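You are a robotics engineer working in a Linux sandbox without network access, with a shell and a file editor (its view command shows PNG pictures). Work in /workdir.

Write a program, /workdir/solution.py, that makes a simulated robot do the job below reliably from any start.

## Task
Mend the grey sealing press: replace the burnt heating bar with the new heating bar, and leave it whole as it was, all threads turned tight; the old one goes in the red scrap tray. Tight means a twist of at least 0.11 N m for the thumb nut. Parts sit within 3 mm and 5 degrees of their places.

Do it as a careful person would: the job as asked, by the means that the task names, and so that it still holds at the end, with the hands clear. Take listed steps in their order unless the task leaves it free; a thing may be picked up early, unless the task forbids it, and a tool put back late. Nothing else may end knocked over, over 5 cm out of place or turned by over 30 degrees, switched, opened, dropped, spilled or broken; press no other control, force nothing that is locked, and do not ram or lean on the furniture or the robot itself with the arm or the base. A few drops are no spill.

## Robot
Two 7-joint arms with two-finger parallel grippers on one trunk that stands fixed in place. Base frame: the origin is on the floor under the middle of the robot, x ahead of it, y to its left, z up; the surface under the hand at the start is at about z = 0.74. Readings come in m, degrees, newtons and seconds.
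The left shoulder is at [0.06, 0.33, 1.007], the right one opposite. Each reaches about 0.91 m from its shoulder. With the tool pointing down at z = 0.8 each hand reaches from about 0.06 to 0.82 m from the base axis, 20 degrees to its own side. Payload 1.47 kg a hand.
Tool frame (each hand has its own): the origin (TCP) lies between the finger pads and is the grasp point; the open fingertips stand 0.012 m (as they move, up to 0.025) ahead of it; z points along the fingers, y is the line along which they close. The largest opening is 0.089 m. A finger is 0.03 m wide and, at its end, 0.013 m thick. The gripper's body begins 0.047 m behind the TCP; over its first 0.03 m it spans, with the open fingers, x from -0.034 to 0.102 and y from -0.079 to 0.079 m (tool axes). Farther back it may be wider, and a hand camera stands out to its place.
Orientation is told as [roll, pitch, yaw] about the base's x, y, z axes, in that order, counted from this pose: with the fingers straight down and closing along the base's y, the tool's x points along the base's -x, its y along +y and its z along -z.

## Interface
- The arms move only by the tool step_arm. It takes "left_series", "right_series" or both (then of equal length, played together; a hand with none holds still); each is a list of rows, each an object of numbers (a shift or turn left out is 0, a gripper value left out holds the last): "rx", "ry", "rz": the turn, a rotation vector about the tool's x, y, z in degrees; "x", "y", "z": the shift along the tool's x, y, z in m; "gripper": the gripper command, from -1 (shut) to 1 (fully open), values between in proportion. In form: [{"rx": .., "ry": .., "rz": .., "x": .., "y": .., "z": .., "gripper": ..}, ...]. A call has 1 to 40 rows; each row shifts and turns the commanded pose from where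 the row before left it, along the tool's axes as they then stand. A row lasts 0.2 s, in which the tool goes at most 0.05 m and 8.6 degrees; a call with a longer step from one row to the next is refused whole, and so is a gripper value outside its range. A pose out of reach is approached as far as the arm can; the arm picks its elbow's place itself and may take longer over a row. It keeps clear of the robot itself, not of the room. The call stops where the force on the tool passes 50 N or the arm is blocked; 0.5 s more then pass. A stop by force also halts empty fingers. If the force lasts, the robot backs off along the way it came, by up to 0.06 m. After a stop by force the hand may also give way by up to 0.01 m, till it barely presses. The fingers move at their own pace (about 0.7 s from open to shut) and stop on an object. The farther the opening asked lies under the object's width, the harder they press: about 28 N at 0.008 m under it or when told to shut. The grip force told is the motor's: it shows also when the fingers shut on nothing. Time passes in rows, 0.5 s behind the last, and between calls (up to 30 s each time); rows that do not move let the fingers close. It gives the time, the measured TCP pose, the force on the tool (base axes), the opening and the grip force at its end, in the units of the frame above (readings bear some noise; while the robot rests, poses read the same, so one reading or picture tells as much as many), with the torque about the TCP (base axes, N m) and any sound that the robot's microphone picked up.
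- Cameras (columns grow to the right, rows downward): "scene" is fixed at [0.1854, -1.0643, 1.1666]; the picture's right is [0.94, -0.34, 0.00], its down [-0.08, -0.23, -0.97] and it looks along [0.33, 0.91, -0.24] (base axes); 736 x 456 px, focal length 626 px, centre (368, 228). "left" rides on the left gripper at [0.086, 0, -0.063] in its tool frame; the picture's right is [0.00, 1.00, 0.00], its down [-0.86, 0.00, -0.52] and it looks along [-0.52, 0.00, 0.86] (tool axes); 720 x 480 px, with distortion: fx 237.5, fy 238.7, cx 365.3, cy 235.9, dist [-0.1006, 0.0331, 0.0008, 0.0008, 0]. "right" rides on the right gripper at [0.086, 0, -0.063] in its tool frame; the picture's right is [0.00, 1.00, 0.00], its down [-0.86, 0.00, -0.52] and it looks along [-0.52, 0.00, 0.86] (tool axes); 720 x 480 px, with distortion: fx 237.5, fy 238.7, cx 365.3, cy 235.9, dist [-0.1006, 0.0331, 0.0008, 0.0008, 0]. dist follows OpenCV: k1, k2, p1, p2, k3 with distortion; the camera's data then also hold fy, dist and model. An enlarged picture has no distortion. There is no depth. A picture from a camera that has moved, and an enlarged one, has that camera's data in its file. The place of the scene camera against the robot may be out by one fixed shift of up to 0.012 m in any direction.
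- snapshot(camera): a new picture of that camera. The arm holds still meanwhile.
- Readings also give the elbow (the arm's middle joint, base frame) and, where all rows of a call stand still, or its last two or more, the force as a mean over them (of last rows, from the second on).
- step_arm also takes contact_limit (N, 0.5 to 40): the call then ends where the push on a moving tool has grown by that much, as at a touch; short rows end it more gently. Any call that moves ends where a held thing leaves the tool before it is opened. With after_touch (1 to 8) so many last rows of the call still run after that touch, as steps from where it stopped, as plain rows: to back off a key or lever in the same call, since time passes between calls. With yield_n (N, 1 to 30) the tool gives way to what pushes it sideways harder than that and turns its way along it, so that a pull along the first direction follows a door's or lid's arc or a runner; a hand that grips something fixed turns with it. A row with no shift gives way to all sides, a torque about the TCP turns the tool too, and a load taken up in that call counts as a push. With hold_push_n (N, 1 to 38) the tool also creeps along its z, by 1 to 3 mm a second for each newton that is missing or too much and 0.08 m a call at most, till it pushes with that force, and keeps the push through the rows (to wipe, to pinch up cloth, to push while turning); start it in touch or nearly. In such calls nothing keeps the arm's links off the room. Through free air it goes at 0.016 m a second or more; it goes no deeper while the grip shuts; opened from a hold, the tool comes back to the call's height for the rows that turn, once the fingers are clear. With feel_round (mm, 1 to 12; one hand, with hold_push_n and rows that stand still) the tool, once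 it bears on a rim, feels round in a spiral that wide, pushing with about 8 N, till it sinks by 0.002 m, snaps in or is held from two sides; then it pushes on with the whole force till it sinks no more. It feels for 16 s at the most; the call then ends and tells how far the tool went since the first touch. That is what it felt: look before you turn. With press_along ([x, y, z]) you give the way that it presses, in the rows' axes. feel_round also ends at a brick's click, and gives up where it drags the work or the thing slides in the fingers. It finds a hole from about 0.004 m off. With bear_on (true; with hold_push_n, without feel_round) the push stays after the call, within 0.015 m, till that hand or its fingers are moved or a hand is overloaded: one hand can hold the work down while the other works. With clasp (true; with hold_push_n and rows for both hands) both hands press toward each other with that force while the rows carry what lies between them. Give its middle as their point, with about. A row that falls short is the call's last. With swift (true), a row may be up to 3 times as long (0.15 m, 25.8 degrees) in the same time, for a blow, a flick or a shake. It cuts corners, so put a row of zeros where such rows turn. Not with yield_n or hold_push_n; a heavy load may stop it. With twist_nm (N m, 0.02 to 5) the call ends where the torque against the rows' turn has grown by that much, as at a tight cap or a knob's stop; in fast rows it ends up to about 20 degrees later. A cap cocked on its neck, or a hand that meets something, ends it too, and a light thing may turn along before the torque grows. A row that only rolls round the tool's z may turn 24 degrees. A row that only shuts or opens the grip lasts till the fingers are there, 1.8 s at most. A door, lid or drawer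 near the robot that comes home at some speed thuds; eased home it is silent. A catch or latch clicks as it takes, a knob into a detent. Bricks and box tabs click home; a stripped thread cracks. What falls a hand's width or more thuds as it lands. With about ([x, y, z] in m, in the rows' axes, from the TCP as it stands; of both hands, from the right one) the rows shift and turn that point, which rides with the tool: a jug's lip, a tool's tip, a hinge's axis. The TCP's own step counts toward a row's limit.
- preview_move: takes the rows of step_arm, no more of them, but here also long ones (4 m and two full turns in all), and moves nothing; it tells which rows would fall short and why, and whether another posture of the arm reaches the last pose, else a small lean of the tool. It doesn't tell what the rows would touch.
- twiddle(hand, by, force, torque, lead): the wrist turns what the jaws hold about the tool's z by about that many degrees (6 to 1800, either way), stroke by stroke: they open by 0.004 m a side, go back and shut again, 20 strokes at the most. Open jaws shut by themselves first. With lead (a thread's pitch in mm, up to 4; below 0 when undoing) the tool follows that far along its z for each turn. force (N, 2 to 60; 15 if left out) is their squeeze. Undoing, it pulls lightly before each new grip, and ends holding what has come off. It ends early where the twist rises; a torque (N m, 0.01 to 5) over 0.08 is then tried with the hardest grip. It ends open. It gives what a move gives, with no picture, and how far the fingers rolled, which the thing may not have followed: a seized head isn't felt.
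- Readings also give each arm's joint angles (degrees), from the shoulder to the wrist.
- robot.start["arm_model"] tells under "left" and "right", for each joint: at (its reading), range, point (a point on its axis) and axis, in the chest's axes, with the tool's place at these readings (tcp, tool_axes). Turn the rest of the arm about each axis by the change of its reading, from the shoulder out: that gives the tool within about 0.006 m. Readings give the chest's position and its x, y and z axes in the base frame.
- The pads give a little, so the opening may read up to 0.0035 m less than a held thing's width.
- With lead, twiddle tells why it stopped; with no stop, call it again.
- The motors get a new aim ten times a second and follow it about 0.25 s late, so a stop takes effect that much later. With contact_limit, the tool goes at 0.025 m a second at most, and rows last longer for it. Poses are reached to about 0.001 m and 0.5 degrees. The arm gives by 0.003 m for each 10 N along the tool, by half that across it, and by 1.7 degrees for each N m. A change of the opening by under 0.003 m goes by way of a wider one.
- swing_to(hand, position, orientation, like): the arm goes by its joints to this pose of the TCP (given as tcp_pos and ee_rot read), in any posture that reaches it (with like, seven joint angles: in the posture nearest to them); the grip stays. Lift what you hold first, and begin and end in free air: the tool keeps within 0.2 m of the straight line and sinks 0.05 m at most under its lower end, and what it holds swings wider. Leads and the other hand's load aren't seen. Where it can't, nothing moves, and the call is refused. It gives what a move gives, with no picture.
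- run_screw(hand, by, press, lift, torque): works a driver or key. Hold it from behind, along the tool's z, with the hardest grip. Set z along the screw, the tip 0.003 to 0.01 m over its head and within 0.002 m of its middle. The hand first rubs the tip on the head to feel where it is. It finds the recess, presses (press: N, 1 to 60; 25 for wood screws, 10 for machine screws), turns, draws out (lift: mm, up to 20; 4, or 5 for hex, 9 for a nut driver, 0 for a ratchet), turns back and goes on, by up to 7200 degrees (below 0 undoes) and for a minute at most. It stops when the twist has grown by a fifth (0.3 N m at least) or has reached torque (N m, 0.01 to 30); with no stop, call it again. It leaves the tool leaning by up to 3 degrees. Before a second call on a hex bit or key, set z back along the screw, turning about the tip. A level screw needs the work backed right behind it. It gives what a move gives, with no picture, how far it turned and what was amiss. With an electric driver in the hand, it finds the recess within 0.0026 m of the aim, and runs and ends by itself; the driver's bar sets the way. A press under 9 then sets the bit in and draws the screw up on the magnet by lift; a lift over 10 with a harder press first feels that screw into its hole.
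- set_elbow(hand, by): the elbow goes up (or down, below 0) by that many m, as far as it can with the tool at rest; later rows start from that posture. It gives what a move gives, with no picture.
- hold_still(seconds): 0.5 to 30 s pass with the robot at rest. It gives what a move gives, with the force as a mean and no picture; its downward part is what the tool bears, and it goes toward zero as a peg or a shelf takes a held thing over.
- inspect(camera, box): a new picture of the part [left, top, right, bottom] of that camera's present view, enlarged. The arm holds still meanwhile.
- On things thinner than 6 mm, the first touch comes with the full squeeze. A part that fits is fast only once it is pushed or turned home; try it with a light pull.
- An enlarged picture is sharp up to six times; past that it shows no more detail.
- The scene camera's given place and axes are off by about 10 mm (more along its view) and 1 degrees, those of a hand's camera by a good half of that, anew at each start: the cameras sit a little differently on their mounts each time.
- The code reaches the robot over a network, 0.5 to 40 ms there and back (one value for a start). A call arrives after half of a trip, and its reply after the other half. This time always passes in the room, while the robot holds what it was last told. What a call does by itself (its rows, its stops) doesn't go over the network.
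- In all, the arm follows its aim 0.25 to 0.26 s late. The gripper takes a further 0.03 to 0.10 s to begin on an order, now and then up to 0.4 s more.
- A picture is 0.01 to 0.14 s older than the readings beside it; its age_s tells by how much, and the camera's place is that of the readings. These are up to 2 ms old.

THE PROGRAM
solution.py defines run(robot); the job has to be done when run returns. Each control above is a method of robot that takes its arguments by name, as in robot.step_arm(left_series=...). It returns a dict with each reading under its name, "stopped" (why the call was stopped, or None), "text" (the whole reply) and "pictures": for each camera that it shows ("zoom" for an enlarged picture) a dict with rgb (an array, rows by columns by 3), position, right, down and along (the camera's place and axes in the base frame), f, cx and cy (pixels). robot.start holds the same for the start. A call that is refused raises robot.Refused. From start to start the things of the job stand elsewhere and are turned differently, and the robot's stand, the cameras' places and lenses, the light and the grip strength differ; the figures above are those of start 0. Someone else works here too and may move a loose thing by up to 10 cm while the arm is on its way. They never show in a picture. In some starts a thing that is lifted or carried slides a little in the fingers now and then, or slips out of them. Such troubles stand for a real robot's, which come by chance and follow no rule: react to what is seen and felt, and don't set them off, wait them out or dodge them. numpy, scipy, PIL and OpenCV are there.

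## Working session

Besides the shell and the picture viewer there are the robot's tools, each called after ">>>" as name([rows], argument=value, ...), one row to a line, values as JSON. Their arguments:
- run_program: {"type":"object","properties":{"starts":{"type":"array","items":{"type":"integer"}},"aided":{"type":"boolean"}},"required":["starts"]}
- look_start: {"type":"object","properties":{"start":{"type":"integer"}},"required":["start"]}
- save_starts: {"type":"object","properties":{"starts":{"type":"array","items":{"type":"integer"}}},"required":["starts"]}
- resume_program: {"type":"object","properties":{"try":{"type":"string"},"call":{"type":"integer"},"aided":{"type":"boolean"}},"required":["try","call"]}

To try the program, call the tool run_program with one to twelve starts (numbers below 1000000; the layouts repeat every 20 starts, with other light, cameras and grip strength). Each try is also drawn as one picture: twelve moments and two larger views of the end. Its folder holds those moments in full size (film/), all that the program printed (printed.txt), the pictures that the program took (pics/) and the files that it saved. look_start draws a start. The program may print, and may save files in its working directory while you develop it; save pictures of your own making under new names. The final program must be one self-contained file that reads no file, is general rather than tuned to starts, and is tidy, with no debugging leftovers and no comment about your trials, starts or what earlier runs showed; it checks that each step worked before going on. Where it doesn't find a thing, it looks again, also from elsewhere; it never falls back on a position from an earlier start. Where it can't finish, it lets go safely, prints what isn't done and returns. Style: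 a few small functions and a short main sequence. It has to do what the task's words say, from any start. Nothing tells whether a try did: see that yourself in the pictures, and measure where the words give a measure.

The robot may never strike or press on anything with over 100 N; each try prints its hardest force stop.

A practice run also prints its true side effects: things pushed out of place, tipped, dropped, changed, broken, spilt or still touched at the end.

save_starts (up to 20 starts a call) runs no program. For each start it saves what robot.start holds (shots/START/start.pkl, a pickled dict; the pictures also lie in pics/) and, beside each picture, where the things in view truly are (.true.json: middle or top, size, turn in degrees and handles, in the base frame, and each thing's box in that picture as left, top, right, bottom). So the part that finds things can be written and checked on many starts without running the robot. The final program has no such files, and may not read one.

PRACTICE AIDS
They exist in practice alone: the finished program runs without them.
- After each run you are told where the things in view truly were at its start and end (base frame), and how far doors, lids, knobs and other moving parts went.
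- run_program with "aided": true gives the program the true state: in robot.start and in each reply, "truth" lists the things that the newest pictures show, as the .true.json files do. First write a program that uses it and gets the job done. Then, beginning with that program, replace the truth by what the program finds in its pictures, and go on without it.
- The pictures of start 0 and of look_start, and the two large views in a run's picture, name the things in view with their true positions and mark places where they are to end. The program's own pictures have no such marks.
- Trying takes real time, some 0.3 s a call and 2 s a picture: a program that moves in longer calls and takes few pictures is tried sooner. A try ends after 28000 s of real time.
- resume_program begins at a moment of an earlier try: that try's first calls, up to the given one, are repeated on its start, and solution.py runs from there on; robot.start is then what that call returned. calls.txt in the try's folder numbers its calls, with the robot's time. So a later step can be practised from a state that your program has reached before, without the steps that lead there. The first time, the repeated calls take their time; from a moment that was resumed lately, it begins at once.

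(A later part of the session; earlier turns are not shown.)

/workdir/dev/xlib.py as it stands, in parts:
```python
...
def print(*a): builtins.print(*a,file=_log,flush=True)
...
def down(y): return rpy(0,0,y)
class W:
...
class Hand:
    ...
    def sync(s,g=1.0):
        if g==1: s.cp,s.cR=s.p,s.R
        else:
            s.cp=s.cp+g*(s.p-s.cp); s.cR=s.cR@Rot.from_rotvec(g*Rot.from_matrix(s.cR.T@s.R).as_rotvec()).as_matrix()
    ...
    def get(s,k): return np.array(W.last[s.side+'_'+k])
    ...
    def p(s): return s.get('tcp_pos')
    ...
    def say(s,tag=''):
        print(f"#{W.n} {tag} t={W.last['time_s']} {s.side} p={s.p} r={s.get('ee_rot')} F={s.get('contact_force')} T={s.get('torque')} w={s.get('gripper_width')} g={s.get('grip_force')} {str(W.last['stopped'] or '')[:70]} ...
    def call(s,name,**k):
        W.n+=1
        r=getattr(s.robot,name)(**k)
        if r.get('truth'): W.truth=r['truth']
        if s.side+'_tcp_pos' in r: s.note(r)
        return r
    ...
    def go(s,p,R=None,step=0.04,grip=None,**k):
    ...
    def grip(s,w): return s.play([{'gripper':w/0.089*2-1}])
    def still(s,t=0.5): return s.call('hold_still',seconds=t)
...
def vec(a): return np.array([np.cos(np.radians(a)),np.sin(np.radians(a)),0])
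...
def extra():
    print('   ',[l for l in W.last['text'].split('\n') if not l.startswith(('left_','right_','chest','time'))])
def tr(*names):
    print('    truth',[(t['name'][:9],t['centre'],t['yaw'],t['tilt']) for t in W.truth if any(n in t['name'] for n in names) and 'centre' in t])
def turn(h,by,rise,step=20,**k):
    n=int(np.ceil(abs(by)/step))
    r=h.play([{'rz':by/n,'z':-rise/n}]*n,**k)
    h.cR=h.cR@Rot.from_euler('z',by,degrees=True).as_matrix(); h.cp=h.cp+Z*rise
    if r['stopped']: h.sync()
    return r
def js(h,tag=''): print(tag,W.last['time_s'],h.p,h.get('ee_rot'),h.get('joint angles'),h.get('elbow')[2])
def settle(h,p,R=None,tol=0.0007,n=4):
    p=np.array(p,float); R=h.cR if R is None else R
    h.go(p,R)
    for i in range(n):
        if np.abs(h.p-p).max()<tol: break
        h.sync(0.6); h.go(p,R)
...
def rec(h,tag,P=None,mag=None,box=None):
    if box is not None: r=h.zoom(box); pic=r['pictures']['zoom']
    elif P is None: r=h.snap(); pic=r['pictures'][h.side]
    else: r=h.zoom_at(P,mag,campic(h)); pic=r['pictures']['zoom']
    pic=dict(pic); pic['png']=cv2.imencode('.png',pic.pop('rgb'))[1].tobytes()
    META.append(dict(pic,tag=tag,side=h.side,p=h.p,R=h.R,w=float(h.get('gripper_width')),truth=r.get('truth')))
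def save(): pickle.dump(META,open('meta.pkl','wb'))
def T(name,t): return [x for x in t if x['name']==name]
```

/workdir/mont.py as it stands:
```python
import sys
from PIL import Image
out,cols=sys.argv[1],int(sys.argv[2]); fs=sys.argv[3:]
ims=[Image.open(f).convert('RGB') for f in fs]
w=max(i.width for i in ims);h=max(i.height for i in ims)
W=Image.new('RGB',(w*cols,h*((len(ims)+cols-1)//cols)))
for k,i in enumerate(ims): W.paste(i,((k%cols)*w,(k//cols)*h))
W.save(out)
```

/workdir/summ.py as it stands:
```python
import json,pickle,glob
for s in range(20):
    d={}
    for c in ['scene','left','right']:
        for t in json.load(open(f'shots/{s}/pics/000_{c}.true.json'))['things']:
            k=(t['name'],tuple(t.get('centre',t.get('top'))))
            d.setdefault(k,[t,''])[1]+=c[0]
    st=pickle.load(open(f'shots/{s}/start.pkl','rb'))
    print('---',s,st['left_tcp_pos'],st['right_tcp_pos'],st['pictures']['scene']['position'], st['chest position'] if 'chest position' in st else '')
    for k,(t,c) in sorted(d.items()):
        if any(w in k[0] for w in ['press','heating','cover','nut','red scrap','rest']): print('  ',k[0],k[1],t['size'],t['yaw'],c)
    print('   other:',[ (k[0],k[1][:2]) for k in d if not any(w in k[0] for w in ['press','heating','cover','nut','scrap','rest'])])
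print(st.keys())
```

View /workdir/m.png

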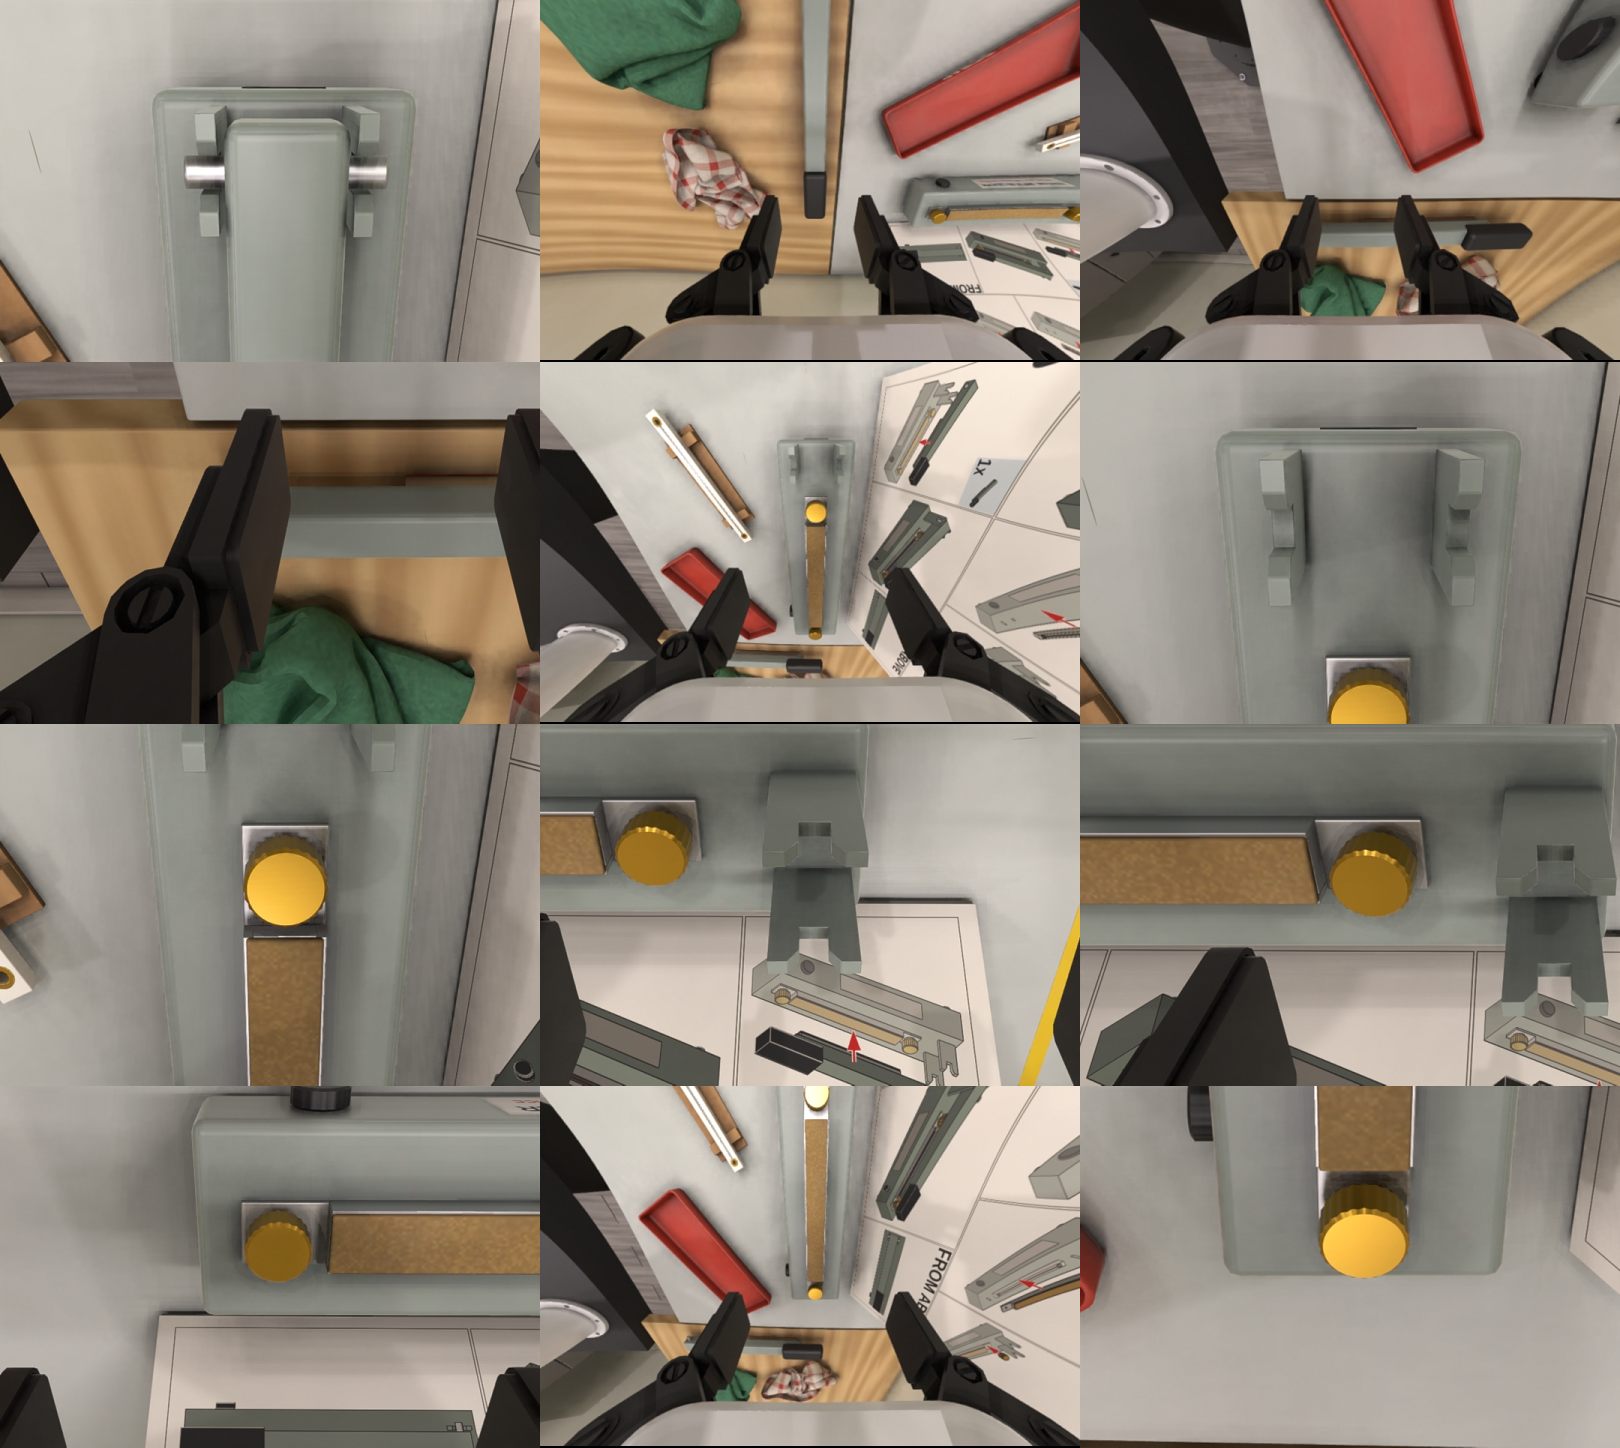

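```bash
cd /workdir/runs/010_start3/pics; python3 /workdir/mont.py /workdir/m.png 4 154_right.png 155_zoom.png 156_zoom.png 161_right.png 162_zoom.png 163_zoom.png 168_right.png 169_zoom.png 170_zoom.png 177_right.png 179_right.png 180_zoom.png 181_zoom.png 182_zoom.png 188_right.png 189_zoom.png 190_zoom.png 202_right.png 203_zoom.png 204_zoom.png; python3 -c "
from PIL import Image
i=Image.open('/workdir/m.png'); i.resize((int(i.width*0.62),int(i.height*0.62)),Image.LANCZOS).save('/workdir/m.png')"
```

```text
(no output)
```

View /workdir/m.png

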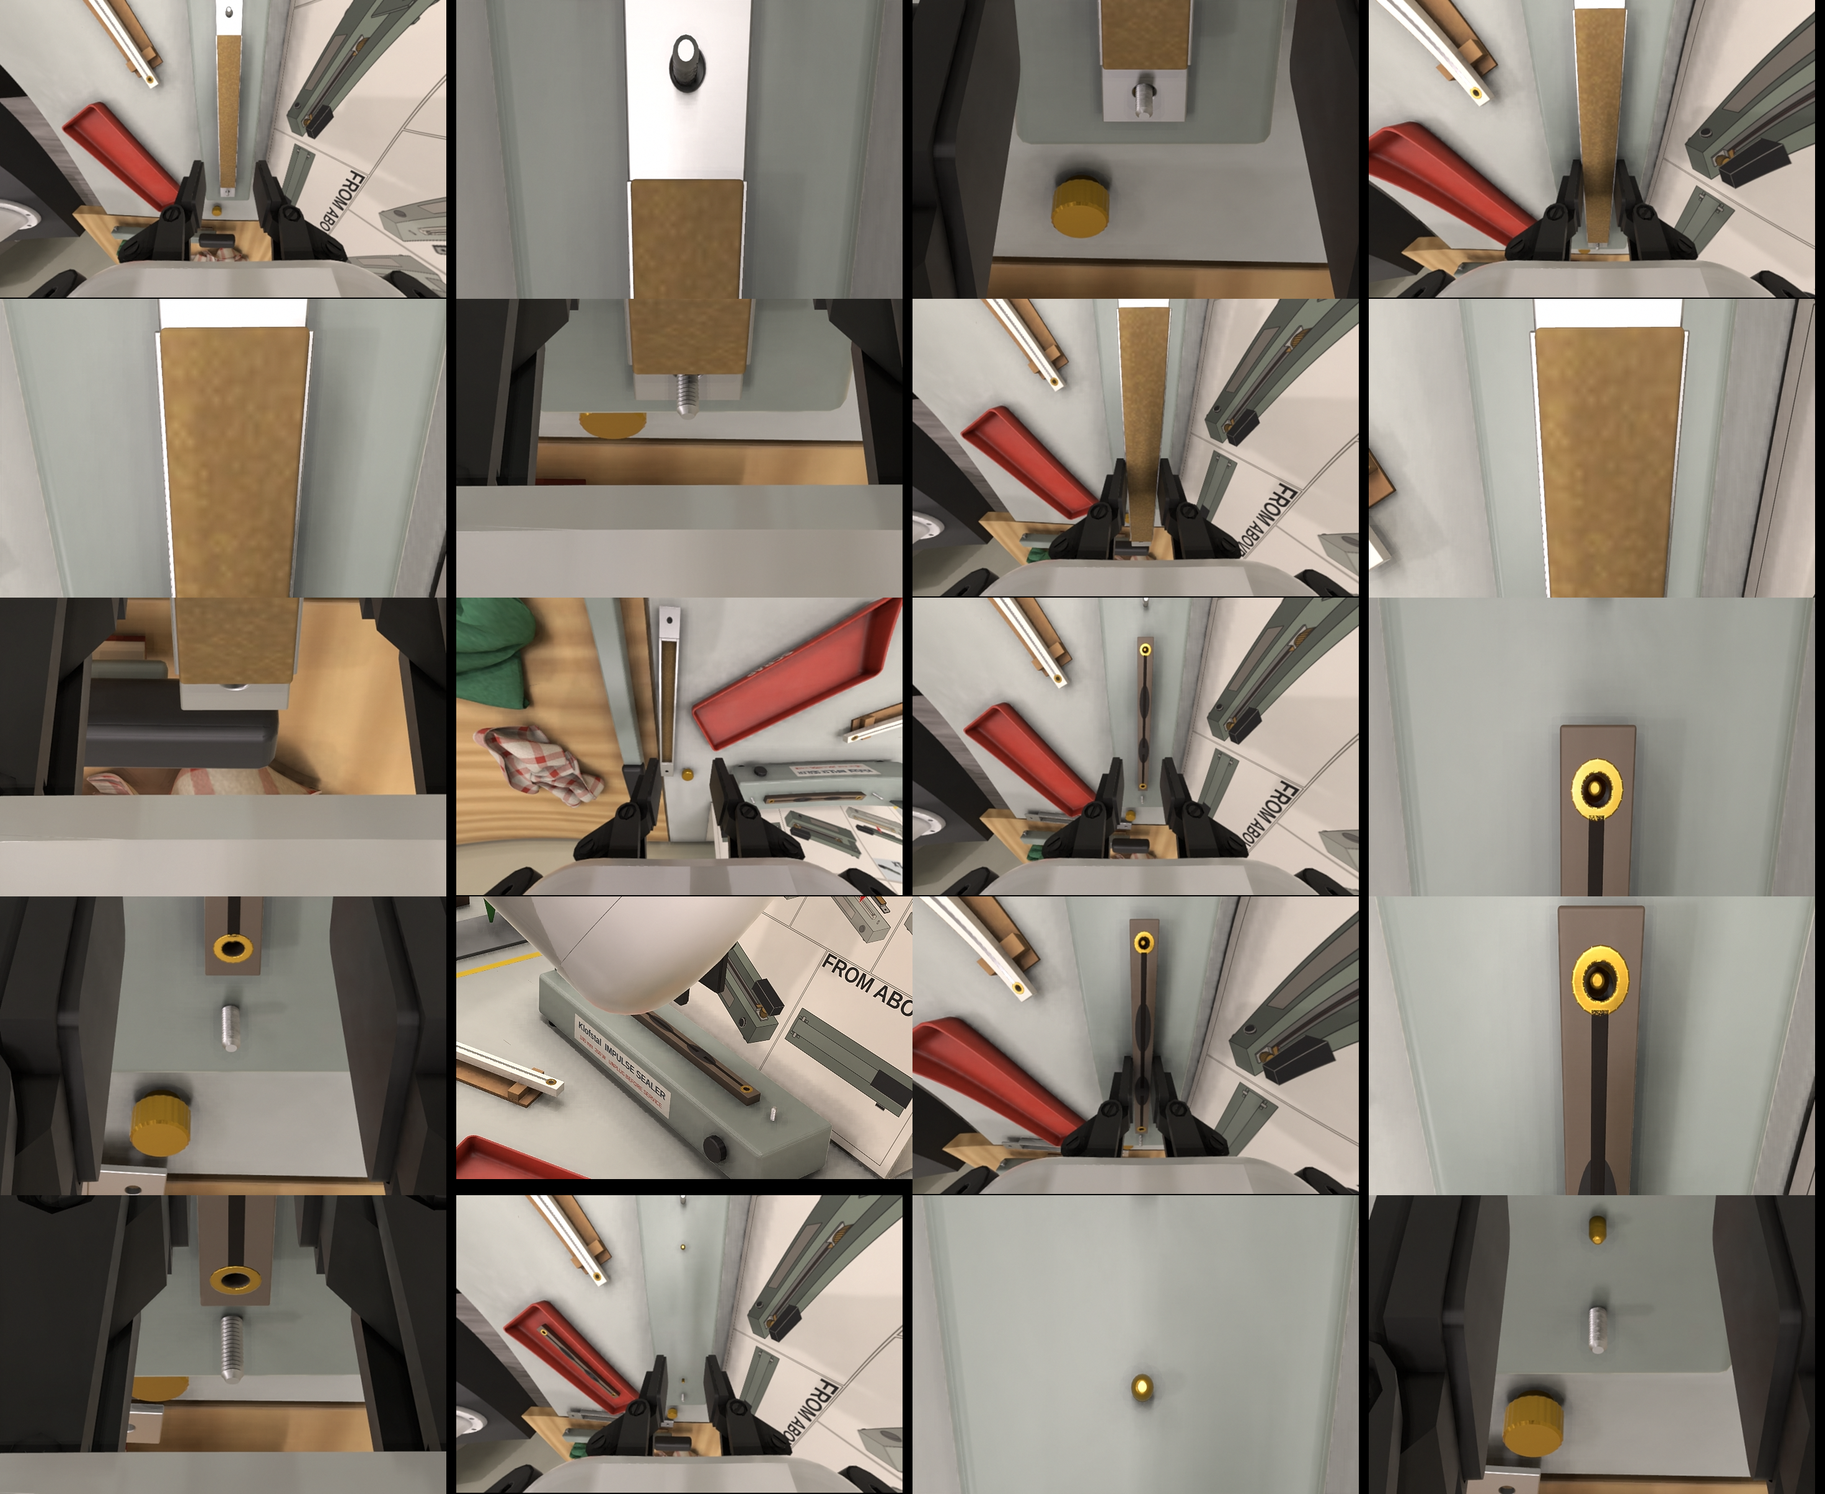

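```bash
cd /workdir/dev; cat e8.py; cat e7.py | head -50; ls ../runs/010_start3; cat ../runs/010_start3/log.txt | cut -c1-220 | head -70; cat ../runs/010_start3/printed.txt | tail -20 | cut -c1-300
```

```text
def run(robot):
    R=Hand(robot,'right'); L=Hand(robot,'left')
    th=-88.3; u=vec(th); c=np.array([0.6194,-0.061,0])
    L.go(L.p+Z*0.03,step=0.003); L.say('up')
    q=np.array([0.56,0.19,0])
    L.go(q+Z*0.87,down(30));  L.go(q+Z*0.80); L.go(q+Z*0.74,step=0.004,contact_limit=3); L.say('put')
    L.grip(0.035); L.go(q+Z*0.90); L.go([0.4,0.3,1.05],down(0))
    R.go(c+Z*0.90,down(th),grip=0.04); look(R,[c+Z*0.8-0.116*u,c+Z*0.8+0.116*u],[5,6])
    settle(R,c+Z*0.819); R.say('at cover'); R.grip(0); R.say('grip')
    look(R,[c+Z*0.8-0.116*u,c+Z*0.8+0.116*u,c+Z*0.8],[3,6,2])
    R.go(c+Z*0.84,step=0.003); R.say('lift'); R.go(c+Z*0.88); R.still(1); R.say()
    look(R,[R.p-0.02*Z-0.116*u,R.p-0.02*Z+0.116*u],[3,6]); tr('cover','bar')
    R.zoom([360,170,570,340],'scene')
    q=np.array([0.48,-0.295,0])
    R.go(q+Z*0.88,down(0));  R.go(q+Z*0.79); R.go(q+Z*0.74,step=0.004,contact_limit=3); R.say('put')
    R.grip(0.04); R.go(q+Z*0.90); R.snap(); tr('cover','bar')
    R.go(c+Z*0.88,down(th),grip=0.03);  look(R,[c+Z*0.8-0.1*u,c+Z*0.8+0.1*u],[5,6]); tr('cover','bar')
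    R.zoom([360,170,570,340],'scene')
    settle(R,c+Z*0.8185); R.say('at bar'); R.grip(0); R.say('grip')
    look(R,[c+Z*0.8-0.085*u,c+Z*0.8+0.085*u],[3,6])
    R.go(c+Z*0.84,step=0.003); R.say('lift'); R.go(c+Z*0.88); R.still(1); R.say(); R.snap(); tr('bar')
    q=np.array([0.442,-0.162,0])
    R.go(q+Z*0.88,down(-59));  R.go(q+Z*0.79); R.go(q+Z*0.74,step=0.004,contact_limit=3); R.say('put')
    R.grip(0.03); R.go(q+Z*0.90); R.snap(); tr('cover','bar')
    R.go(c+Z*0.88,down(th),grip=0.03);  look(R,[c+Z*0.8-0.1*u,c+Z*0.8+0.1*u],[5,6]); tr('cover','bar')
    R.go([0.4,-0.3,1.0],down(0))
    R.zoom([370,180,450,260],'scene');R.zoom([480,240,560,320],'scene')
def run(robot):
    R=Hand(robot,'right'); L=Hand(robot,'left')
    th=-88.3; u=vec(th); c=np.array([0.6194,-0.061,0])
    L.go([0.35,0.35,1.08])
    R.go(c+Z*0.90,down(th),grip=0.06)
    R.go(c+Z*0.838); R.grip(0); R.say('grip')
    R.go(c+Z*0.87,step=0.005); R.go(c+Z*0.92)
    R.go([0.5,-0.385,0.92],down(0)); R.go([0.5,-0.385,0.81])
    R.go([0.5,-0.385,0.74],step=0.004,contact_limit=4); R.say('put')
    R.grip(0.05); R.go([0.5,-0.385,0.92])
    n=np.array([0.6227,-0.177,0])
    R.go(n+Z*0.92,down(-180),grip=0.031); R.go(n+Z*0.831); js(R)
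    R.grip(0)
    for i in range(16):
        turn(R,-150,0.8e-3*150/360,step=15); R.say('turned'); js(R)
        if R.get('gripper_width')<0.02: return
        if i>7:
            z=R.cp.copy(); R.go(z+Z*0.002,step=0.001); R.say('   pull')
            if R.get('contact_force')[2]>-2: 
                R.go(z+Z*0.004,step=0.001); R.still(); R.say('   pull2')
                if R.get('contact_force')[2]>-2: break
            R.go(z)
        R.grip(0.031); turn(R,150,0,step=19); R.grip(0); R.say('  regrip')
    R.go(R.cp+Z*0.03,step=0.003); R.say('up')
    R.go(R.cp,down(th))
    look(R,[R.p+[0,0,-0.02]],[4]); tr('nut')
    q=np.array([0.60,-0.29,0])
    R.go(q+Z*0.87,down(0));  R.go(q+Z*0.80); R.go(q+Z*0.74,step=0.004,contact_limit=3); R.say('put')
    R.grip(0.035); R.go(q+Z*0.80); look(R,[q+Z*0.75],[4]); tr('nut')
    R.go(q+Z*0.90); R.go(n+Z*0.85); look(R,[n+Z*0.8],[6]);  R.zoom([480,240,560,320],'scene')
    R.go([0.4,-0.3,1.0])
    n=c-0.116*u
    L.go(n+Z*0.92,down(th+180),grip=0.034); L.go(n+Z*0.87); look(L,[n+Z*0.811],[4]); L.go(n+Z*0.831); L.say('at nut')
    L.zoom([370,170,460,270],'scene')
    for i in range(4):
        L.call('twiddle',hand='left',by=-1800,force=20,lead=-0.8); L.sync(); L.say('tw'); extra(); L.snap(); tr('nut')
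        if L.get('grip_force')>3 or W.last['stopped']: break
calls.txt
film
film.png
log.txt
pics
printed.txt
solution.py
#1 up t=339.0 left p=[0.6152 0.0546 0.8722] r=[  0.9  -0.1 -27.8] F=[-0.3 -0.5  0. ] T=[-0.02 -0.03  0.  ] w=0.0228 g=27.2  
#4 put t=344.9 left p=[0.5607 0.191  0.7645] r=[ 0.2 -0.4 17.9] F=[-0.6  0.2  0.4] T=[ 0.03  0.03 -0.03] w=0.0002 g=23.5 stopped in row 12 (left hand): the force on the tool changed by as muc 
#13 at cover t=354.9 right p=[ 0.6187 -0.0612  0.8185] r=[ -0.1   0.1 -88.1] F=[0.3 0.  0.1] T=[-0.01  0.02 -0.01] w=0.0397 g=0.1  
#14 grip t=355.8 right p=[ 0.6191 -0.0603  0.8187] r=[ -0.1   0.1 -88.5] F=[0.8 1.9 0.9] T=[-0.1  -0.01  0.06] w=0.0253 g=27.9  
#19 lift t=358.1 right p=[ 0.6181 -0.0603  0.8401] r=[ -0.1   0.1 -88.6] F=[-0.3 -0.3 -0.6] T=[-0.03 -0.01  0.02] w=0.0253 g=27.9  
#21  t=360.5 right p=[ 0.6192 -0.0607  0.8791] r=[ -0.1   0.1 -88.5] F=[ 0.  -0.2 -0.7] T=[-0.02  0.02  0.02] w=0.0253 g=27.7  
    truth [('new heati', [0.474, 0.069, 0.756], -62.0, 0), ('cloth cov', [0.619, -0.057, 0.859], -88.0, 0)]
#28 put t=365.5 right p=[ 0.481  -0.2942  0.7912] r=[-0.1 -0.2 -0.2] F=[-0.2 -0.5  1.2] T=[ 0.    0.04 -0.02] w=0.0249 g=28.1 stopped in row 2 (right hand): the force on the tool changed by as muc 
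    truth [('new heati', [0.474, 0.069, 0.756], -62.0, 0), ('cloth cov', [0.475, -0.322, 0.746], -4.0, 180), ('burnt hea', [0.619, -0.056, 0.796], -88.0, 0)]
    truth [('new heati', [0.474, 0.069, 0.756], -62.0, 0), ('cloth cov', [0.475, -0.322, 0.746], -4.0, 180), ('burnt hea', [0.619, -0.056, 0.796], -88.0, 0)]
#39 at bar t=375.1 right p=[ 0.6193 -0.0608  0.8185] r=[ -0.2   0.  -88.1] F=[-0.1 -0.2 -0.5] T=[-0.02 -0.01  0.02] w=0.0305 g=0.1  
#40 grip t=376.2 right p=[ 0.6189 -0.0607  0.818 ] r=[  0.1  -0.2 -88.1] F=[0.2 0.9 0.6] T=[-0.01  0.01 -0.02] w=0.0139 g=27.5  
#44 lift t=378.4 right p=[ 0.62   -0.0604  0.84  ] r=[  0.2  -0.3 -88.1] F=[-0.2 -0.7 -1. ] T=[0.01 0.04 0.02] w=0.0139 g=27.8  
#46  t=380.9 right p=[ 0.6197 -0.061   0.8808] r=[  0.    0.  -88.1] F=[-1.  -1.  -0.2] T=[-0.01  0.    0.  ] w=0.0139 g=27.8  
    truth [('new heati', [0.474, 0.069, 0.756], -62.0, 0), ('burnt hea', [0.62, -0.056, 0.859], -88.0, 0)]
#50 put t=385.7 right p=[ 0.442  -0.1615  0.7703] r=[  0.1   0.  -59.3] F=[-0.5  0.6  0.1] T=[ 0.02  0.   -0.03] w=0.0139 g=28.2 stopped in row 7 (right hand): the force on the tool changed by as muc 
    truth [('new heati', [0.474, 0.069, 0.756], -62.0, 0), ('cloth cov', [0.475, -0.322, 0.746], -4.0, 180), ('burnt hea', [0.439, -0.157, 0.748], -59.0, 0)]
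    truth [('new heati', [0.474, 0.069, 0.756], -62.0, 0), ('cloth cov', [0.475, -0.322, 0.746], -4.0, 180), ('burnt hea', [0.439, -0.157, 0.748], -59.0, 0)]
```

```bash
cd /workdir/dev; cat > e10.py <<'EOF'
def pull(h,tag):
    z=h.cp.copy(); r=h.go(z+Z*0.005,step=0.002,contact_limit=3); h.say('   pull '+tag)
    held=bool(r['stopped'])
    if held: h.go(z)
    return held
def run(robot):
    R=Hand(robot,'right'); L=Hand(robot,'left'); t=robot.start['truth']
    cov=T('cloth cover',t)[0]; c=np.array(cov['centre'])*[1,1,0]; th=cov['yaw']; u=vec(th)
    var={-77:0,-88:1,-75:2,-93:3}[int(th)]
    nuts=sorted([np.array(x['centre'])*[1,1,0] for x in T('thumb nut',t)],key=lambda p:p[1])
    L.go([0.35,0.35,1.08])
    R.go(c+Z*0.93,down(th),grip=0.06)
    settle(R,c+Z*0.838); R.grip(0); R.say('grip')
    R.go(c+Z*0.87,step=0.005); R.go(c+Z*0.92)
    q=np.array([0.5,{0:-0.335,1:-0.385,2:-0.235,3:-0.285}[var],0])
    R.go(q+Z*0.92,down(0)); R.go(q+Z*0.80)
    R.go(q+Z*0.74,step=0.004,contact_limit=4); R.say('put')
    R.grip(0.05); R.go(q+Z*0.92)
    if var%2: R.go([0.35,-0.35,1.05]); h=L; n=nuts[1]; a0,a1=10,140
    else: h=R; n=nuts[0]; a0,a1=-140,-10
    h.go(n+Z*0.92,down(a0),grip=0.031); rec(h,'nut',n+Z*0.811,4); tr('nut'); settle(h,n+Z*0.829); js(h)
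    h.grip(0); h.say('grip')
    for i in range(22):
        turn(h,-130,0.8e-3*130/360,step=15); h.say('turned')
        if h.get('gripper_width')<0.02: return
        if i>12 and not pull(h,str(i)): break
        h.grip(0.031); turn(h,130,-0.8e-3*130/360,step=19); h.grip(0); h.say('  regrip')
    h.go(h.cp+Z*0.02,step=0.003); h.say('up')
    rec(h,'held',h.p-Z*0.02,4); tr('nut')
    for off in (0.004,0.003,0.002,0.001,0.0):
        settle(h,n+Z*0.842+[0,off,0],down(a1)); h.say('over %g'%off)
        h.go(h.cp-Z*0.02,step=0.002,contact_limit=3); h.say('  touch'); h.still(); h.say('  still')
        rec(h,'touch',h.p-Z*0.02,4); tr('nut')
        h.go(h.p+Z*0.01,step=0.004)
    settle(h,n+Z*0.842+[0,0.0015*(var//2),0],down(a1)); h.go(h.cp-Z*0.02,step=0.002,contact_limit=3); h.say('  touch')
    for i in range(24):
        turn(h,130,0,step=12,hold_push_n=3,twist_nm=0.13); st=W.last['stopped']; h.sync(); h.say('turned in'); 
        if st: extra(); break
        if i<4: pull(h,str(i))
        h.grip(0.031); h.go(h.cp*[1,1,0]+Z*0.829,down(a1)); h.grip(0); h.say('  regrip')
    h.still(); h.say('tight'); rec(h,'tight',h.p-Z*0.02,4); tr('nut','cover')
    h.grip(0.031); h.go(h.cp*[1,1,0]+Z*0.829,down(a1)); 
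    if var<2:
        h.call('twiddle',hand=h.side,by=90,force=20,lead=0.8,torque=0.2); h.sync(); h.say('tw'); extra()
    else:
        h.grip(0); h.say('regrip')
        for i in range(30):
            turn(h,2,0); h.still(); h.say('more')
        rec(h,'tight',h.p-Z*0.02,4); tr('nut','cover')
    h.grip(0.035); h.go(h.cp+Z*0.1); rec(h,'end'); tr('nut','cover'); save()
EOF
cat xlib.py e10.py > ../solution.py; cd ..; python3 summ.py 2>/dev/null | grep -A12 -E "^--- (1|3|5|6) " | grep -E "^---|other" | cut -c1-100; python3 - <<'EOF'
import json
for s in (1,3,5,6):
    for c in ['scene','left','right']:
        for t in json.load(open(f'/workdir/shots/{s}/pics/000_{c}.true.json'))['things']:
            if 'shirt' in t['name'] or 'towel' in t['name'] or 'carrier' in t['name']: print(s,c,t['name'],t.get('centre'),t['size'])
EOF
```

```text
--- 1 [0.3914, 0.2467, 1.0524] [0.451, -0.1039, 1.0063] [-0.1682 -0.8024  1.3695] [0.0001, 0.0002, 1
   other: [('yellow sample cone', (0.387, 0.365)), ('blue sample cone', (0.463, 0.365)), ('red sampl
--- 2 [0.438, 0.1496, 1.0552] [0.3933, -0.2441, 1.0719] [0.2405 0.7177 1.3156] [-0.0001, 0.0001, 1.0
--- 3 [0.3808, 0.0904, 1.0882] [0.3461, -0.1831, 1.1088] [ 0.1281 -0.6497  1.3145] [0.0, 0.0, 1.007]
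   other: [('yellow sample cone', (0.387, 0.315)), ('blue sample cone', (0.463, 0.315)), ('red sampl
--- 4 [0.3479, 0.1797, 1.101] [0.5892, -0.2697, 0.999] [-0.0408 -1.0094  1.0962] [-0.0, -0.0, 1.007]
--- 5 [0.369, 0.2793, 1.0722] [0.4525, -0.097, 1.0447] [ 0.1121 -0.7602  1.5172] [-0.0001, 0.0001, 1
   other: [('yellow sample cone', (0.437, 0.465)), ('blue sample cone', (0.513, 0.465)), ('red sampl
--- 6 [0.4081, 0.2185, 1.0523] [0.4394, -0.1451, 1.0464] [0.0791 0.6692 1.093 ] [-0.0, 0.0003, 1.006
   other: [('yellow sample cone', (0.487, 0.415)), ('blue sample cone', (0.563, 0.415)), ('red sampl
--- 7 [0.4267, 0.1787, 1.0197] [0.4224, -0.1895, 1.0847] [0.1443 0.7234 1.059 ] [0.0001, -0.0, 1.007
1 scene cone carrier [0.501, 0.365, 0.782] [0.08, 0.3, 0.085]
1 left cone carrier [0.501, 0.365, 0.782] [0.08, 0.3, 0.085]
1 right cone carrier [0.501, 0.365, 0.782] [0.08, 0.3, 0.085]
3 scene cone carrier [0.501, 0.315, 0.782] [0.08, 0.3, 0.085]
3 left cone carrier [0.501, 0.315, 0.782] [0.08, 0.3, 0.085]
3 right cone carrier [0.501, 0.315, 0.782] [0.08, 0.3, 0.085]
5 scene cone carrier [0.551, 0.465, 0.782] [0.08, 0.3, 0.085]Traceback (most recent call last):
  File "<stdin>", line 5, in <module>
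KeyError: 'size'
```

>>> run_program(starts=[1,3,5,6], aided=true)

```text
start 1: the program ran to its end; ended at 78 s after 52 calls; force stops 0; side effects: none; picture: runs/012_start1/film.png
truly, at the start (base frame, m): grey press body middle [0.537, 0.101, 0.789], turned -77.0 degrees; new heating bar middle [0.385, 0.078, 0.756], turned -96.0 degrees; cloth cover middle [0.546, 0.083, 0.798], turned -77.0 degrees; press arm middle [0.542, 0.097, 0.827], turned -77.0 degrees; thumb nut middle [0.52, 0.196, 0.803], turned -77.0 degrees; thumb nut middle [0.572, -0.03, 0.803], turned -77.0 degrees; scrap tray top [0.496, -0.171, 0.744], turned 162.0 degrees; yellow sample cone middle [0.387, 0.365, 0.806], turned -90.0 degrees; blue sample cone middle [0.463, 0.365, 0.806], turned -90.0 degrees; red scrap tray middle [0.496, -0.171, 0.751], turned 162.0 degrees; red sample cone middle [0.539, 0.365, 0.806], turned -90.0 degrees; cone carrier middle [0.501, 0.365, 0.782], turned -90.0 degrees; card rest middle [0.385, 0.078, 0.746], turned -96.0 degrees; green sample cone middle [0.615, 0.365, 0.806], turned -90.0 degrees; leaflet middle [0.789, -0.05, 0.873], turned -93.0 degrees; toothpick pot middle [0.376, 0.52, 0.769], turned -90.0 degrees
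truly, at the end (base frame, m): grey press body middle [0.536, 0.133, 0.789], turned -75.0 degrees; new heating bar middle [0.385, 0.078, 0.756], turned -96.0 degrees; cloth cover middle [0.545, 0.115, 0.798], turned -75.0 degrees; press arm middle [0.485, -0.336, 0.762], turned 0.0 degrees; thumb nut middle [0.515, 0.227, 0.803], turned -75.0 degrees; thumb nut middle [0.574, 0.002, 0.805], turned 127.0 degrees; scrap tray top [0.496, -0.171, 0.744], turned 162.0 degrees; red scrap tray middle [0.496, -0.171, 0.751], turned 162.0 degrees; leaflet middle [0.789, -0.05, 0.873], turned -93.0 degrees; card rest middle [0.385, 0.078, 0.746], turned -96.0 degrees; yellow sample cone middle [0.387, 0.365, 0.806], turned -90.0 degrees; blue sample cone middle [0.463, 0.365, 0.806], turned -90.0 degrees; red sample cone middle [0.539, 0.365, 0.806], turned -90.0 degrees; cone carrier middle [0.501, 0.365, 0.782], turned -90.0 degrees; toothpick pot middle [0.376, 0.52, 0.769], turned -90.0 degrees; green sample cone middle [0.615, 0.365, 0.806], turned -90.0 degrees

start 3: the program ran to its end; ended at 232 s after 155 calls; force stops 0; side effects: none; picture: runs/012_start3/film.png
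truly, at the start (base frame, m): grey press body middle [0.615, -0.041, 0.789], turned -88.0 degrees; new heating bar middle [0.474, 0.069, 0.756], turned -62.0 degrees; cloth cover middle [0.619, -0.061, 0.798], turned -88.0 degrees; press arm middle [0.619, -0.046, 0.827], turned -88.0 degrees; thumb nut middle [0.616, 0.055, 0.803], turned -88.0 degrees; thumb nut middle [0.623, -0.177, 0.803], turned -88.0 degrees; scrap tray top [0.442, -0.162, 0.744], turned -59.0 degrees; yellow sample cone middle [0.387, 0.315, 0.806], turned -90.0 degrees; blue sample cone middle [0.463, 0.315, 0.806], turned -90.0 degrees; card rest middle [0.474, 0.069, 0.746], turned -62.0 degrees; red scrap tray middle [0.442, -0.162, 0.751], turned -59.0 degrees; red sample cone middle [0.539, 0.315, 0.806], turned -90.0 degrees; cone carrier middle [0.501, 0.315, 0.782], turned -90.0 degrees; green sample cone middle [0.615, 0.315, 0.806], turned -90.0 degrees
truly, at the end (base frame, m): grey press body middle [0.619, -0.04, 0.789], turned -89.0 degrees; new heating bar middle [0.474, 0.069, 0.756], turned -62.0 degrees; cloth cover middle [0.623, -0.06, 0.798], turned -89.0 degrees; press arm middle [0.484, -0.385, 0.762], turned 0.0 degrees; thumb nut middle [0.621, 0.056, 0.804], turned -133.0 degrees; thumb nut middle [0.625, -0.176, 0.803], turned -89.0 degrees; scrap tray top [0.442, -0.162, 0.744], turned -59.0 degrees; leaflet middle [0.785, -0.02, 0.873], turned -88.0 degrees; card rest middle [0.474, 0.069, 0.746], turned -62.0 degrees; green sample cone middle [0.615, 0.315, 0.806], turned -90.0 degrees; red sample cone middle [0.539, 0.315, 0.806], turned -90.0 degrees; blue sample cone middle [0.463, 0.315, 0.806], turned -90.0 degrees; cone carrier middle [0.501, 0.315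, 0.782], turned -90.0 degrees; red scrap tray middle [0.442, -0.162, 0.751], turned -59.0 degrees; yellow sample cone middle [0.387, 0.315, 0.806], turned -90.0 degrees; green t-shirt middle [0.356, -0.585, 0.762]

start 5: the program ran to its end; ended at 46 s after 28 calls; force stops 0; side effects: none; picture: runs/012_start5/film.png
truly, at the start (base frame, m): grey press body middle [0.61, 0.109, 0.789], turned -75.0 degrees; new heating bar middle [0.449, 0.296, 0.756], turned -111.0 degrees; cloth cover middle [0.619, 0.091, 0.798], turned -75.0 degrees; press arm middle [0.616, 0.106, 0.827], turned -75.0 degrees; thumb nut middle [0.589, 0.203, 0.803], turned -75.0 degrees; thumb nut middle [0.65, -0.021, 0.803], turned -75.0 degrees; scrap tray top [0.436, -0.018, 0.744], turned -101.0 degrees; red scrap tray middle [0.436, -0.018, 0.751], turned -101.0 degrees; yellow sample cone middle [0.437, 0.465, 0.806], turned -90.0 degrees; blue sample cone middle [0.513, 0.465, 0.806], turned -90.0 degrees; card rest middle [0.449, 0.296, 0.746], turned -111.0 degrees; red sample cone middle [0.589, 0.465, 0.806], turned -90.0 degrees; cone carrier middle [0.551, 0.465, 0.782], turned -90.0 degrees; green sample cone middle [0.665, 0.465, 0.806], turned -90.0 degrees; green t-shirt middle [0.406, -0.435, 0.762]
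truly, at the end (base frame, m): grey press body middle [0.609, 0.14, 0.789], turned -72.0 degrees; new heating bar middle [0.449, 0.296, 0.756], turned -111.0 degrees; cloth cover middle [0.62, 0.122, 0.798], turned -72.0 degrees; press arm middle [0.486, -0.235, 0.762], turned 0.0 degrees; thumb nut middle [0.584, 0.233, 0.803], turned -72.0 degrees; thumb nut middle [0.655, 0.012, 0.804], turned -19.0 degrees; scrap tray top [0.436, -0.018, 0.744], turned -101.0 degrees; leaflet middle [0.818, 0.111, 0.873], turned -92.0 degrees; red scrap tray middle [0.436, -0.018, 0.751], turned -101.0 degrees; yellow sample cone middle [0.437, 0.465, 0.806], turned -90.0 degrees; blue sample cone middle [0.513, 0.465, 0.806], turned -90.0 degrees; card rest middle [0.449, 0.296, 0.746], turned -111.0 degrees; red sample cone middle [0.589, 0.465, 0.806], turned -90.0 degrees; cone carrier middle [0.551, 0.465, 0.782], turned -90.0 degrees; red checked tea towel middle [0.643, -0.417, 0.759]; toothpick pot middle [0.426, 0.62, 0.769], turned -90.0 degrees

start 6: the program ran to its end; ended at 245 s after 198 calls; force stops 0; side effects: none; picture: runs/012_start6/film.png
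truly, at the start (base frame, m): grey press body middle [0.608, 0.064, 0.789], turned -93.0 degrees; new heating bar middle [0.493, 0.186, 0.756], turned -89.0 degrees; cloth cover middle [0.611, 0.044, 0.798], turned -93.0 degrees; press arm middle [0.612, 0.059, 0.827], turned -93.0 degrees; thumb nut middle [0.616, 0.16, 0.803], turned -93.0 degrees; thumb nut middle [0.606, -0.072, 0.803], turned -93.0 degrees; scrap tray top [0.486, -0.091, 0.744], turned -88.0 degrees; yellow sample cone middle [0.487, 0.415, 0.806], turned -90.0 degrees; red scrap tray middle [0.486, -0.091, 0.751], turned -88.0 degrees; card rest middle [0.493, 0.186, 0.746], turned -89.0 degrees; blue sample cone middle [0.563, 0.415, 0.806], turned -90.0 degrees; red sample cone middle [0.639, 0.415, 0.806], turned -90.0 degrees; cone carrier middle [0.601, 0.415, 0.782], turned -90.0 degrees; green sample cone middle [0.715, 0.415, 0.806], turned -90.0 degrees; green t-shirt middle [0.456, -0.485, 0.762]
truly, at the end (base frame, m): grey press body middle [0.607, 0.065, 0.789], turned -92.0 degrees; new heating bar middle [0.493, 0.186, 0.756], turned -89.0 degrees; cloth cover middle [0.61, 0.045, 0.798], turned -92.0 degrees; press arm middle [0.484, -0.285, 0.762], turned 0.0 degrees; thumb nut middle [0.615, 0.161, 0.807], turned 20.0 degrees; thumb nut middle [0.606, -0.071, 0.803], turned -92.0 degrees; scrap tray top [0.486, -0.091, 0.744], turned -88.0 degrees; card rest middle [0.493, 0.186, 0.746], turned -89.0 degrees; red sample cone middle [0.639, 0.415, 0.806], turned -90.0 degrees; blue sample cone middle [0.563, 0.415, 0.806], turned -90.0 degrees; green sample cone middle [0.715, 0.415, 0.806], turned -90.0 degrees; cone carrier middle [0.601, 0.415, 0.782], turned -90.0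 degrees; yellow sample cone middle [0.487, 0.415, 0.806], turned -90.0 degrees; leaflet middle [0.874, -0.001, 0.873], turned -89.0 degrees; green t-shirt middle [0.456, -0.485, 0.762]; red scrap tray middle [0.486, -0.091, 0.751], turned -88.0 degrees
```

```bash
cd /workdir/runs; f(){ sed -e 's/stopped in row/STOP/; s/ (\(left\|right\) hand)//; s/the force on the tool changed by as muc/force/' -e 's/ \+/ /g' $1 | cut -c1-190; }; f 012_start5/log.txt; echo; f 012_start1/log.txt | tail -8; grep -n "twist\|stopped" 012_start5/calls.txt | tail -3 | cut -c1-300; tail -3 012_start5/calls.txt | cut -c1-400
```

```text
#4 grip t=6.9 right p=[0.6187 0.0911 0.8386] r=[ -0.1 0.1 -75.1] F=[0.1 0.1 0.6] T=[-0.02 0. -0.01] w=0.0313 g=27.8 
#9 put t=16.1 right p=[ 0.5004 -0.2354 0.7743] r=[0. 0. 0.3] F=[ 0.3 0.4 -2.7] T=[0. 0.03 0.02] w=0.0308 g=27.7 STOP 9: force 
 truth [('thumb nut', [0.589, 0.203, 0.803], -75.0, 0), ('thumb nut', [0.65, -0.021, 0.803], -75.0, 0)]
 24.1 [ 0.6496 -0.0206 0.8294] [ 0.2 -0.1 -140.1] [ 34.8 47.8 -11. 70.4 9. 62.7 -16.7] 1.1659
#15 grip t=25.0 right p=[ 0.6499 -0.0209 0.8299] r=[ 0.1 0. -140.1] F=[ 3.1 -0.3 0.8] T=[ 0.03 0.03 -0.02] w=0.0229 g=27.5 
#16 turned t=27.3 right p=[ 0.65 -0.0209 0.83 ] r=[ 0.1 -0.3 -10.2] F=[-0.3 -0.4 2.7] T=[-0.03 0.01 -0.01] w=0.0229 g=27.4 
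#19 regrip t=31.2 right p=[ 0.6507 -0.0203 0.8298] r=[ 0.1 0.3 -140. ] F=[-1.2 0.3 2.2] T=[0.04 0.03 0. ] w=0.022 g=28.0 
#20 turned t=33.5 right p=[ 0.649 -0.0207 0.83 ] r=[ 0.2 0. -10.1] F=[-1.9 -0.5 3.8] T=[ 0.01 0.02 -0.05] w=0.022 g=27.5 
#23 regrip t=37.3 right p=[ 0.6514 -0.0256 0.828 ] r=[ 0. -0.3 -140.6] F=[-2.3 -5. 1.9] T=[-0.06 0.05 -0.03] w=0.0212 g=27.9 
#24 turned t=39.6 right p=[ 0.6506 -0.0171 0.8281] r=[ 0.3 0. -10.4] F=[ 4. 6.8 -0.4] T=[ 0.07 -0.1 -0.11] w=0.0207 g=27.9 
#27 regrip t=43.9 right p=[ 0.6508 -0.0219 0.8293] r=[ 0. 0.2 -140.1] F=[-0.3 -0.1 0.4] T=[ 0.02 -0.03 0.01] w=0.0002 g=22.5 
#28 turned t=46.3 right p=[ 0.6503 -0.0203 0.8286] r=[ 0. -0.2 -10.1] F=[-1.1 -0.8 0.3] T=[ 0. -0.01 0. ] w=0.0002 g=23.1 

#39 regrip t=56.0 right p=[ 0.5708 -0.0311 0.8297] r=[ -0.5 0. -140.5] F=[-0.6 -0.9 3.8] T=[ 0.03 0.01 -0.02] w=0.0228 g=27.6 
#40 turned t=58.3 right p=[ 0.5718 -0.0308 0.83 ] r=[ 0.3 0. -10.8] F=[1.3 1.6 3. ] T=[-0.1 -0.01 0.01] w=0.0228 g=27.9 
#43 regrip t=62.5 right p=[ 0.5717 -0.0304 0.8296] r=[ -0.4 0.1 -140.6] F=[-1.2 -0.3 2.8] T=[ 0.02 -0.01 0. ] w=0.0227 g=27.9 
#44 turned t=64.8 right p=[ 0.5713 -0.0304 0.8297] r=[ 0.1 0.3 -10.6] F=[-1.8 -0.8 6. ] T=[-0.08 0.02 0. ] w=0.0227 g=27.7 
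#47 regrip t=69.3 right p=[ 0.572 -0.0357 0.8278] r=[ 0. -0.5 -141.1] F=[-1.6 -7.6 3.2] T=[-0.13 0.01 -0.02] w=0.0215 g=27.8 
#48 turned t=71.6 right p=[ 0.5698 -0.0266 0.8284] r=[ 0.6 0.2 -10.7] F=[1.3 7.6 1. ] T=[ 0.05 -0.01 -0.12] w=0.0203 g=27.4 
#51 regrip t=76.0 right p=[ 0.5699 -0.0311 0.8278] r=[ -0.5 0. -140.5] F=[0.2 0.4 0.7] T=[0.01 0.02 0.01] w=0.0 g=20.7 
#52 turned t=78.3 right p=[ 0.5711 -0.0313 0.8264] r=[ 0.1 0.4 -10.5] F=[ 0.4 0.7 -0.8] T=[ 0. 0.02 -0.01] w=0.0 g=20.5 
26 42.9 s step_arm
27 43.9 s step_arm
28 46.3 s step_arm
```

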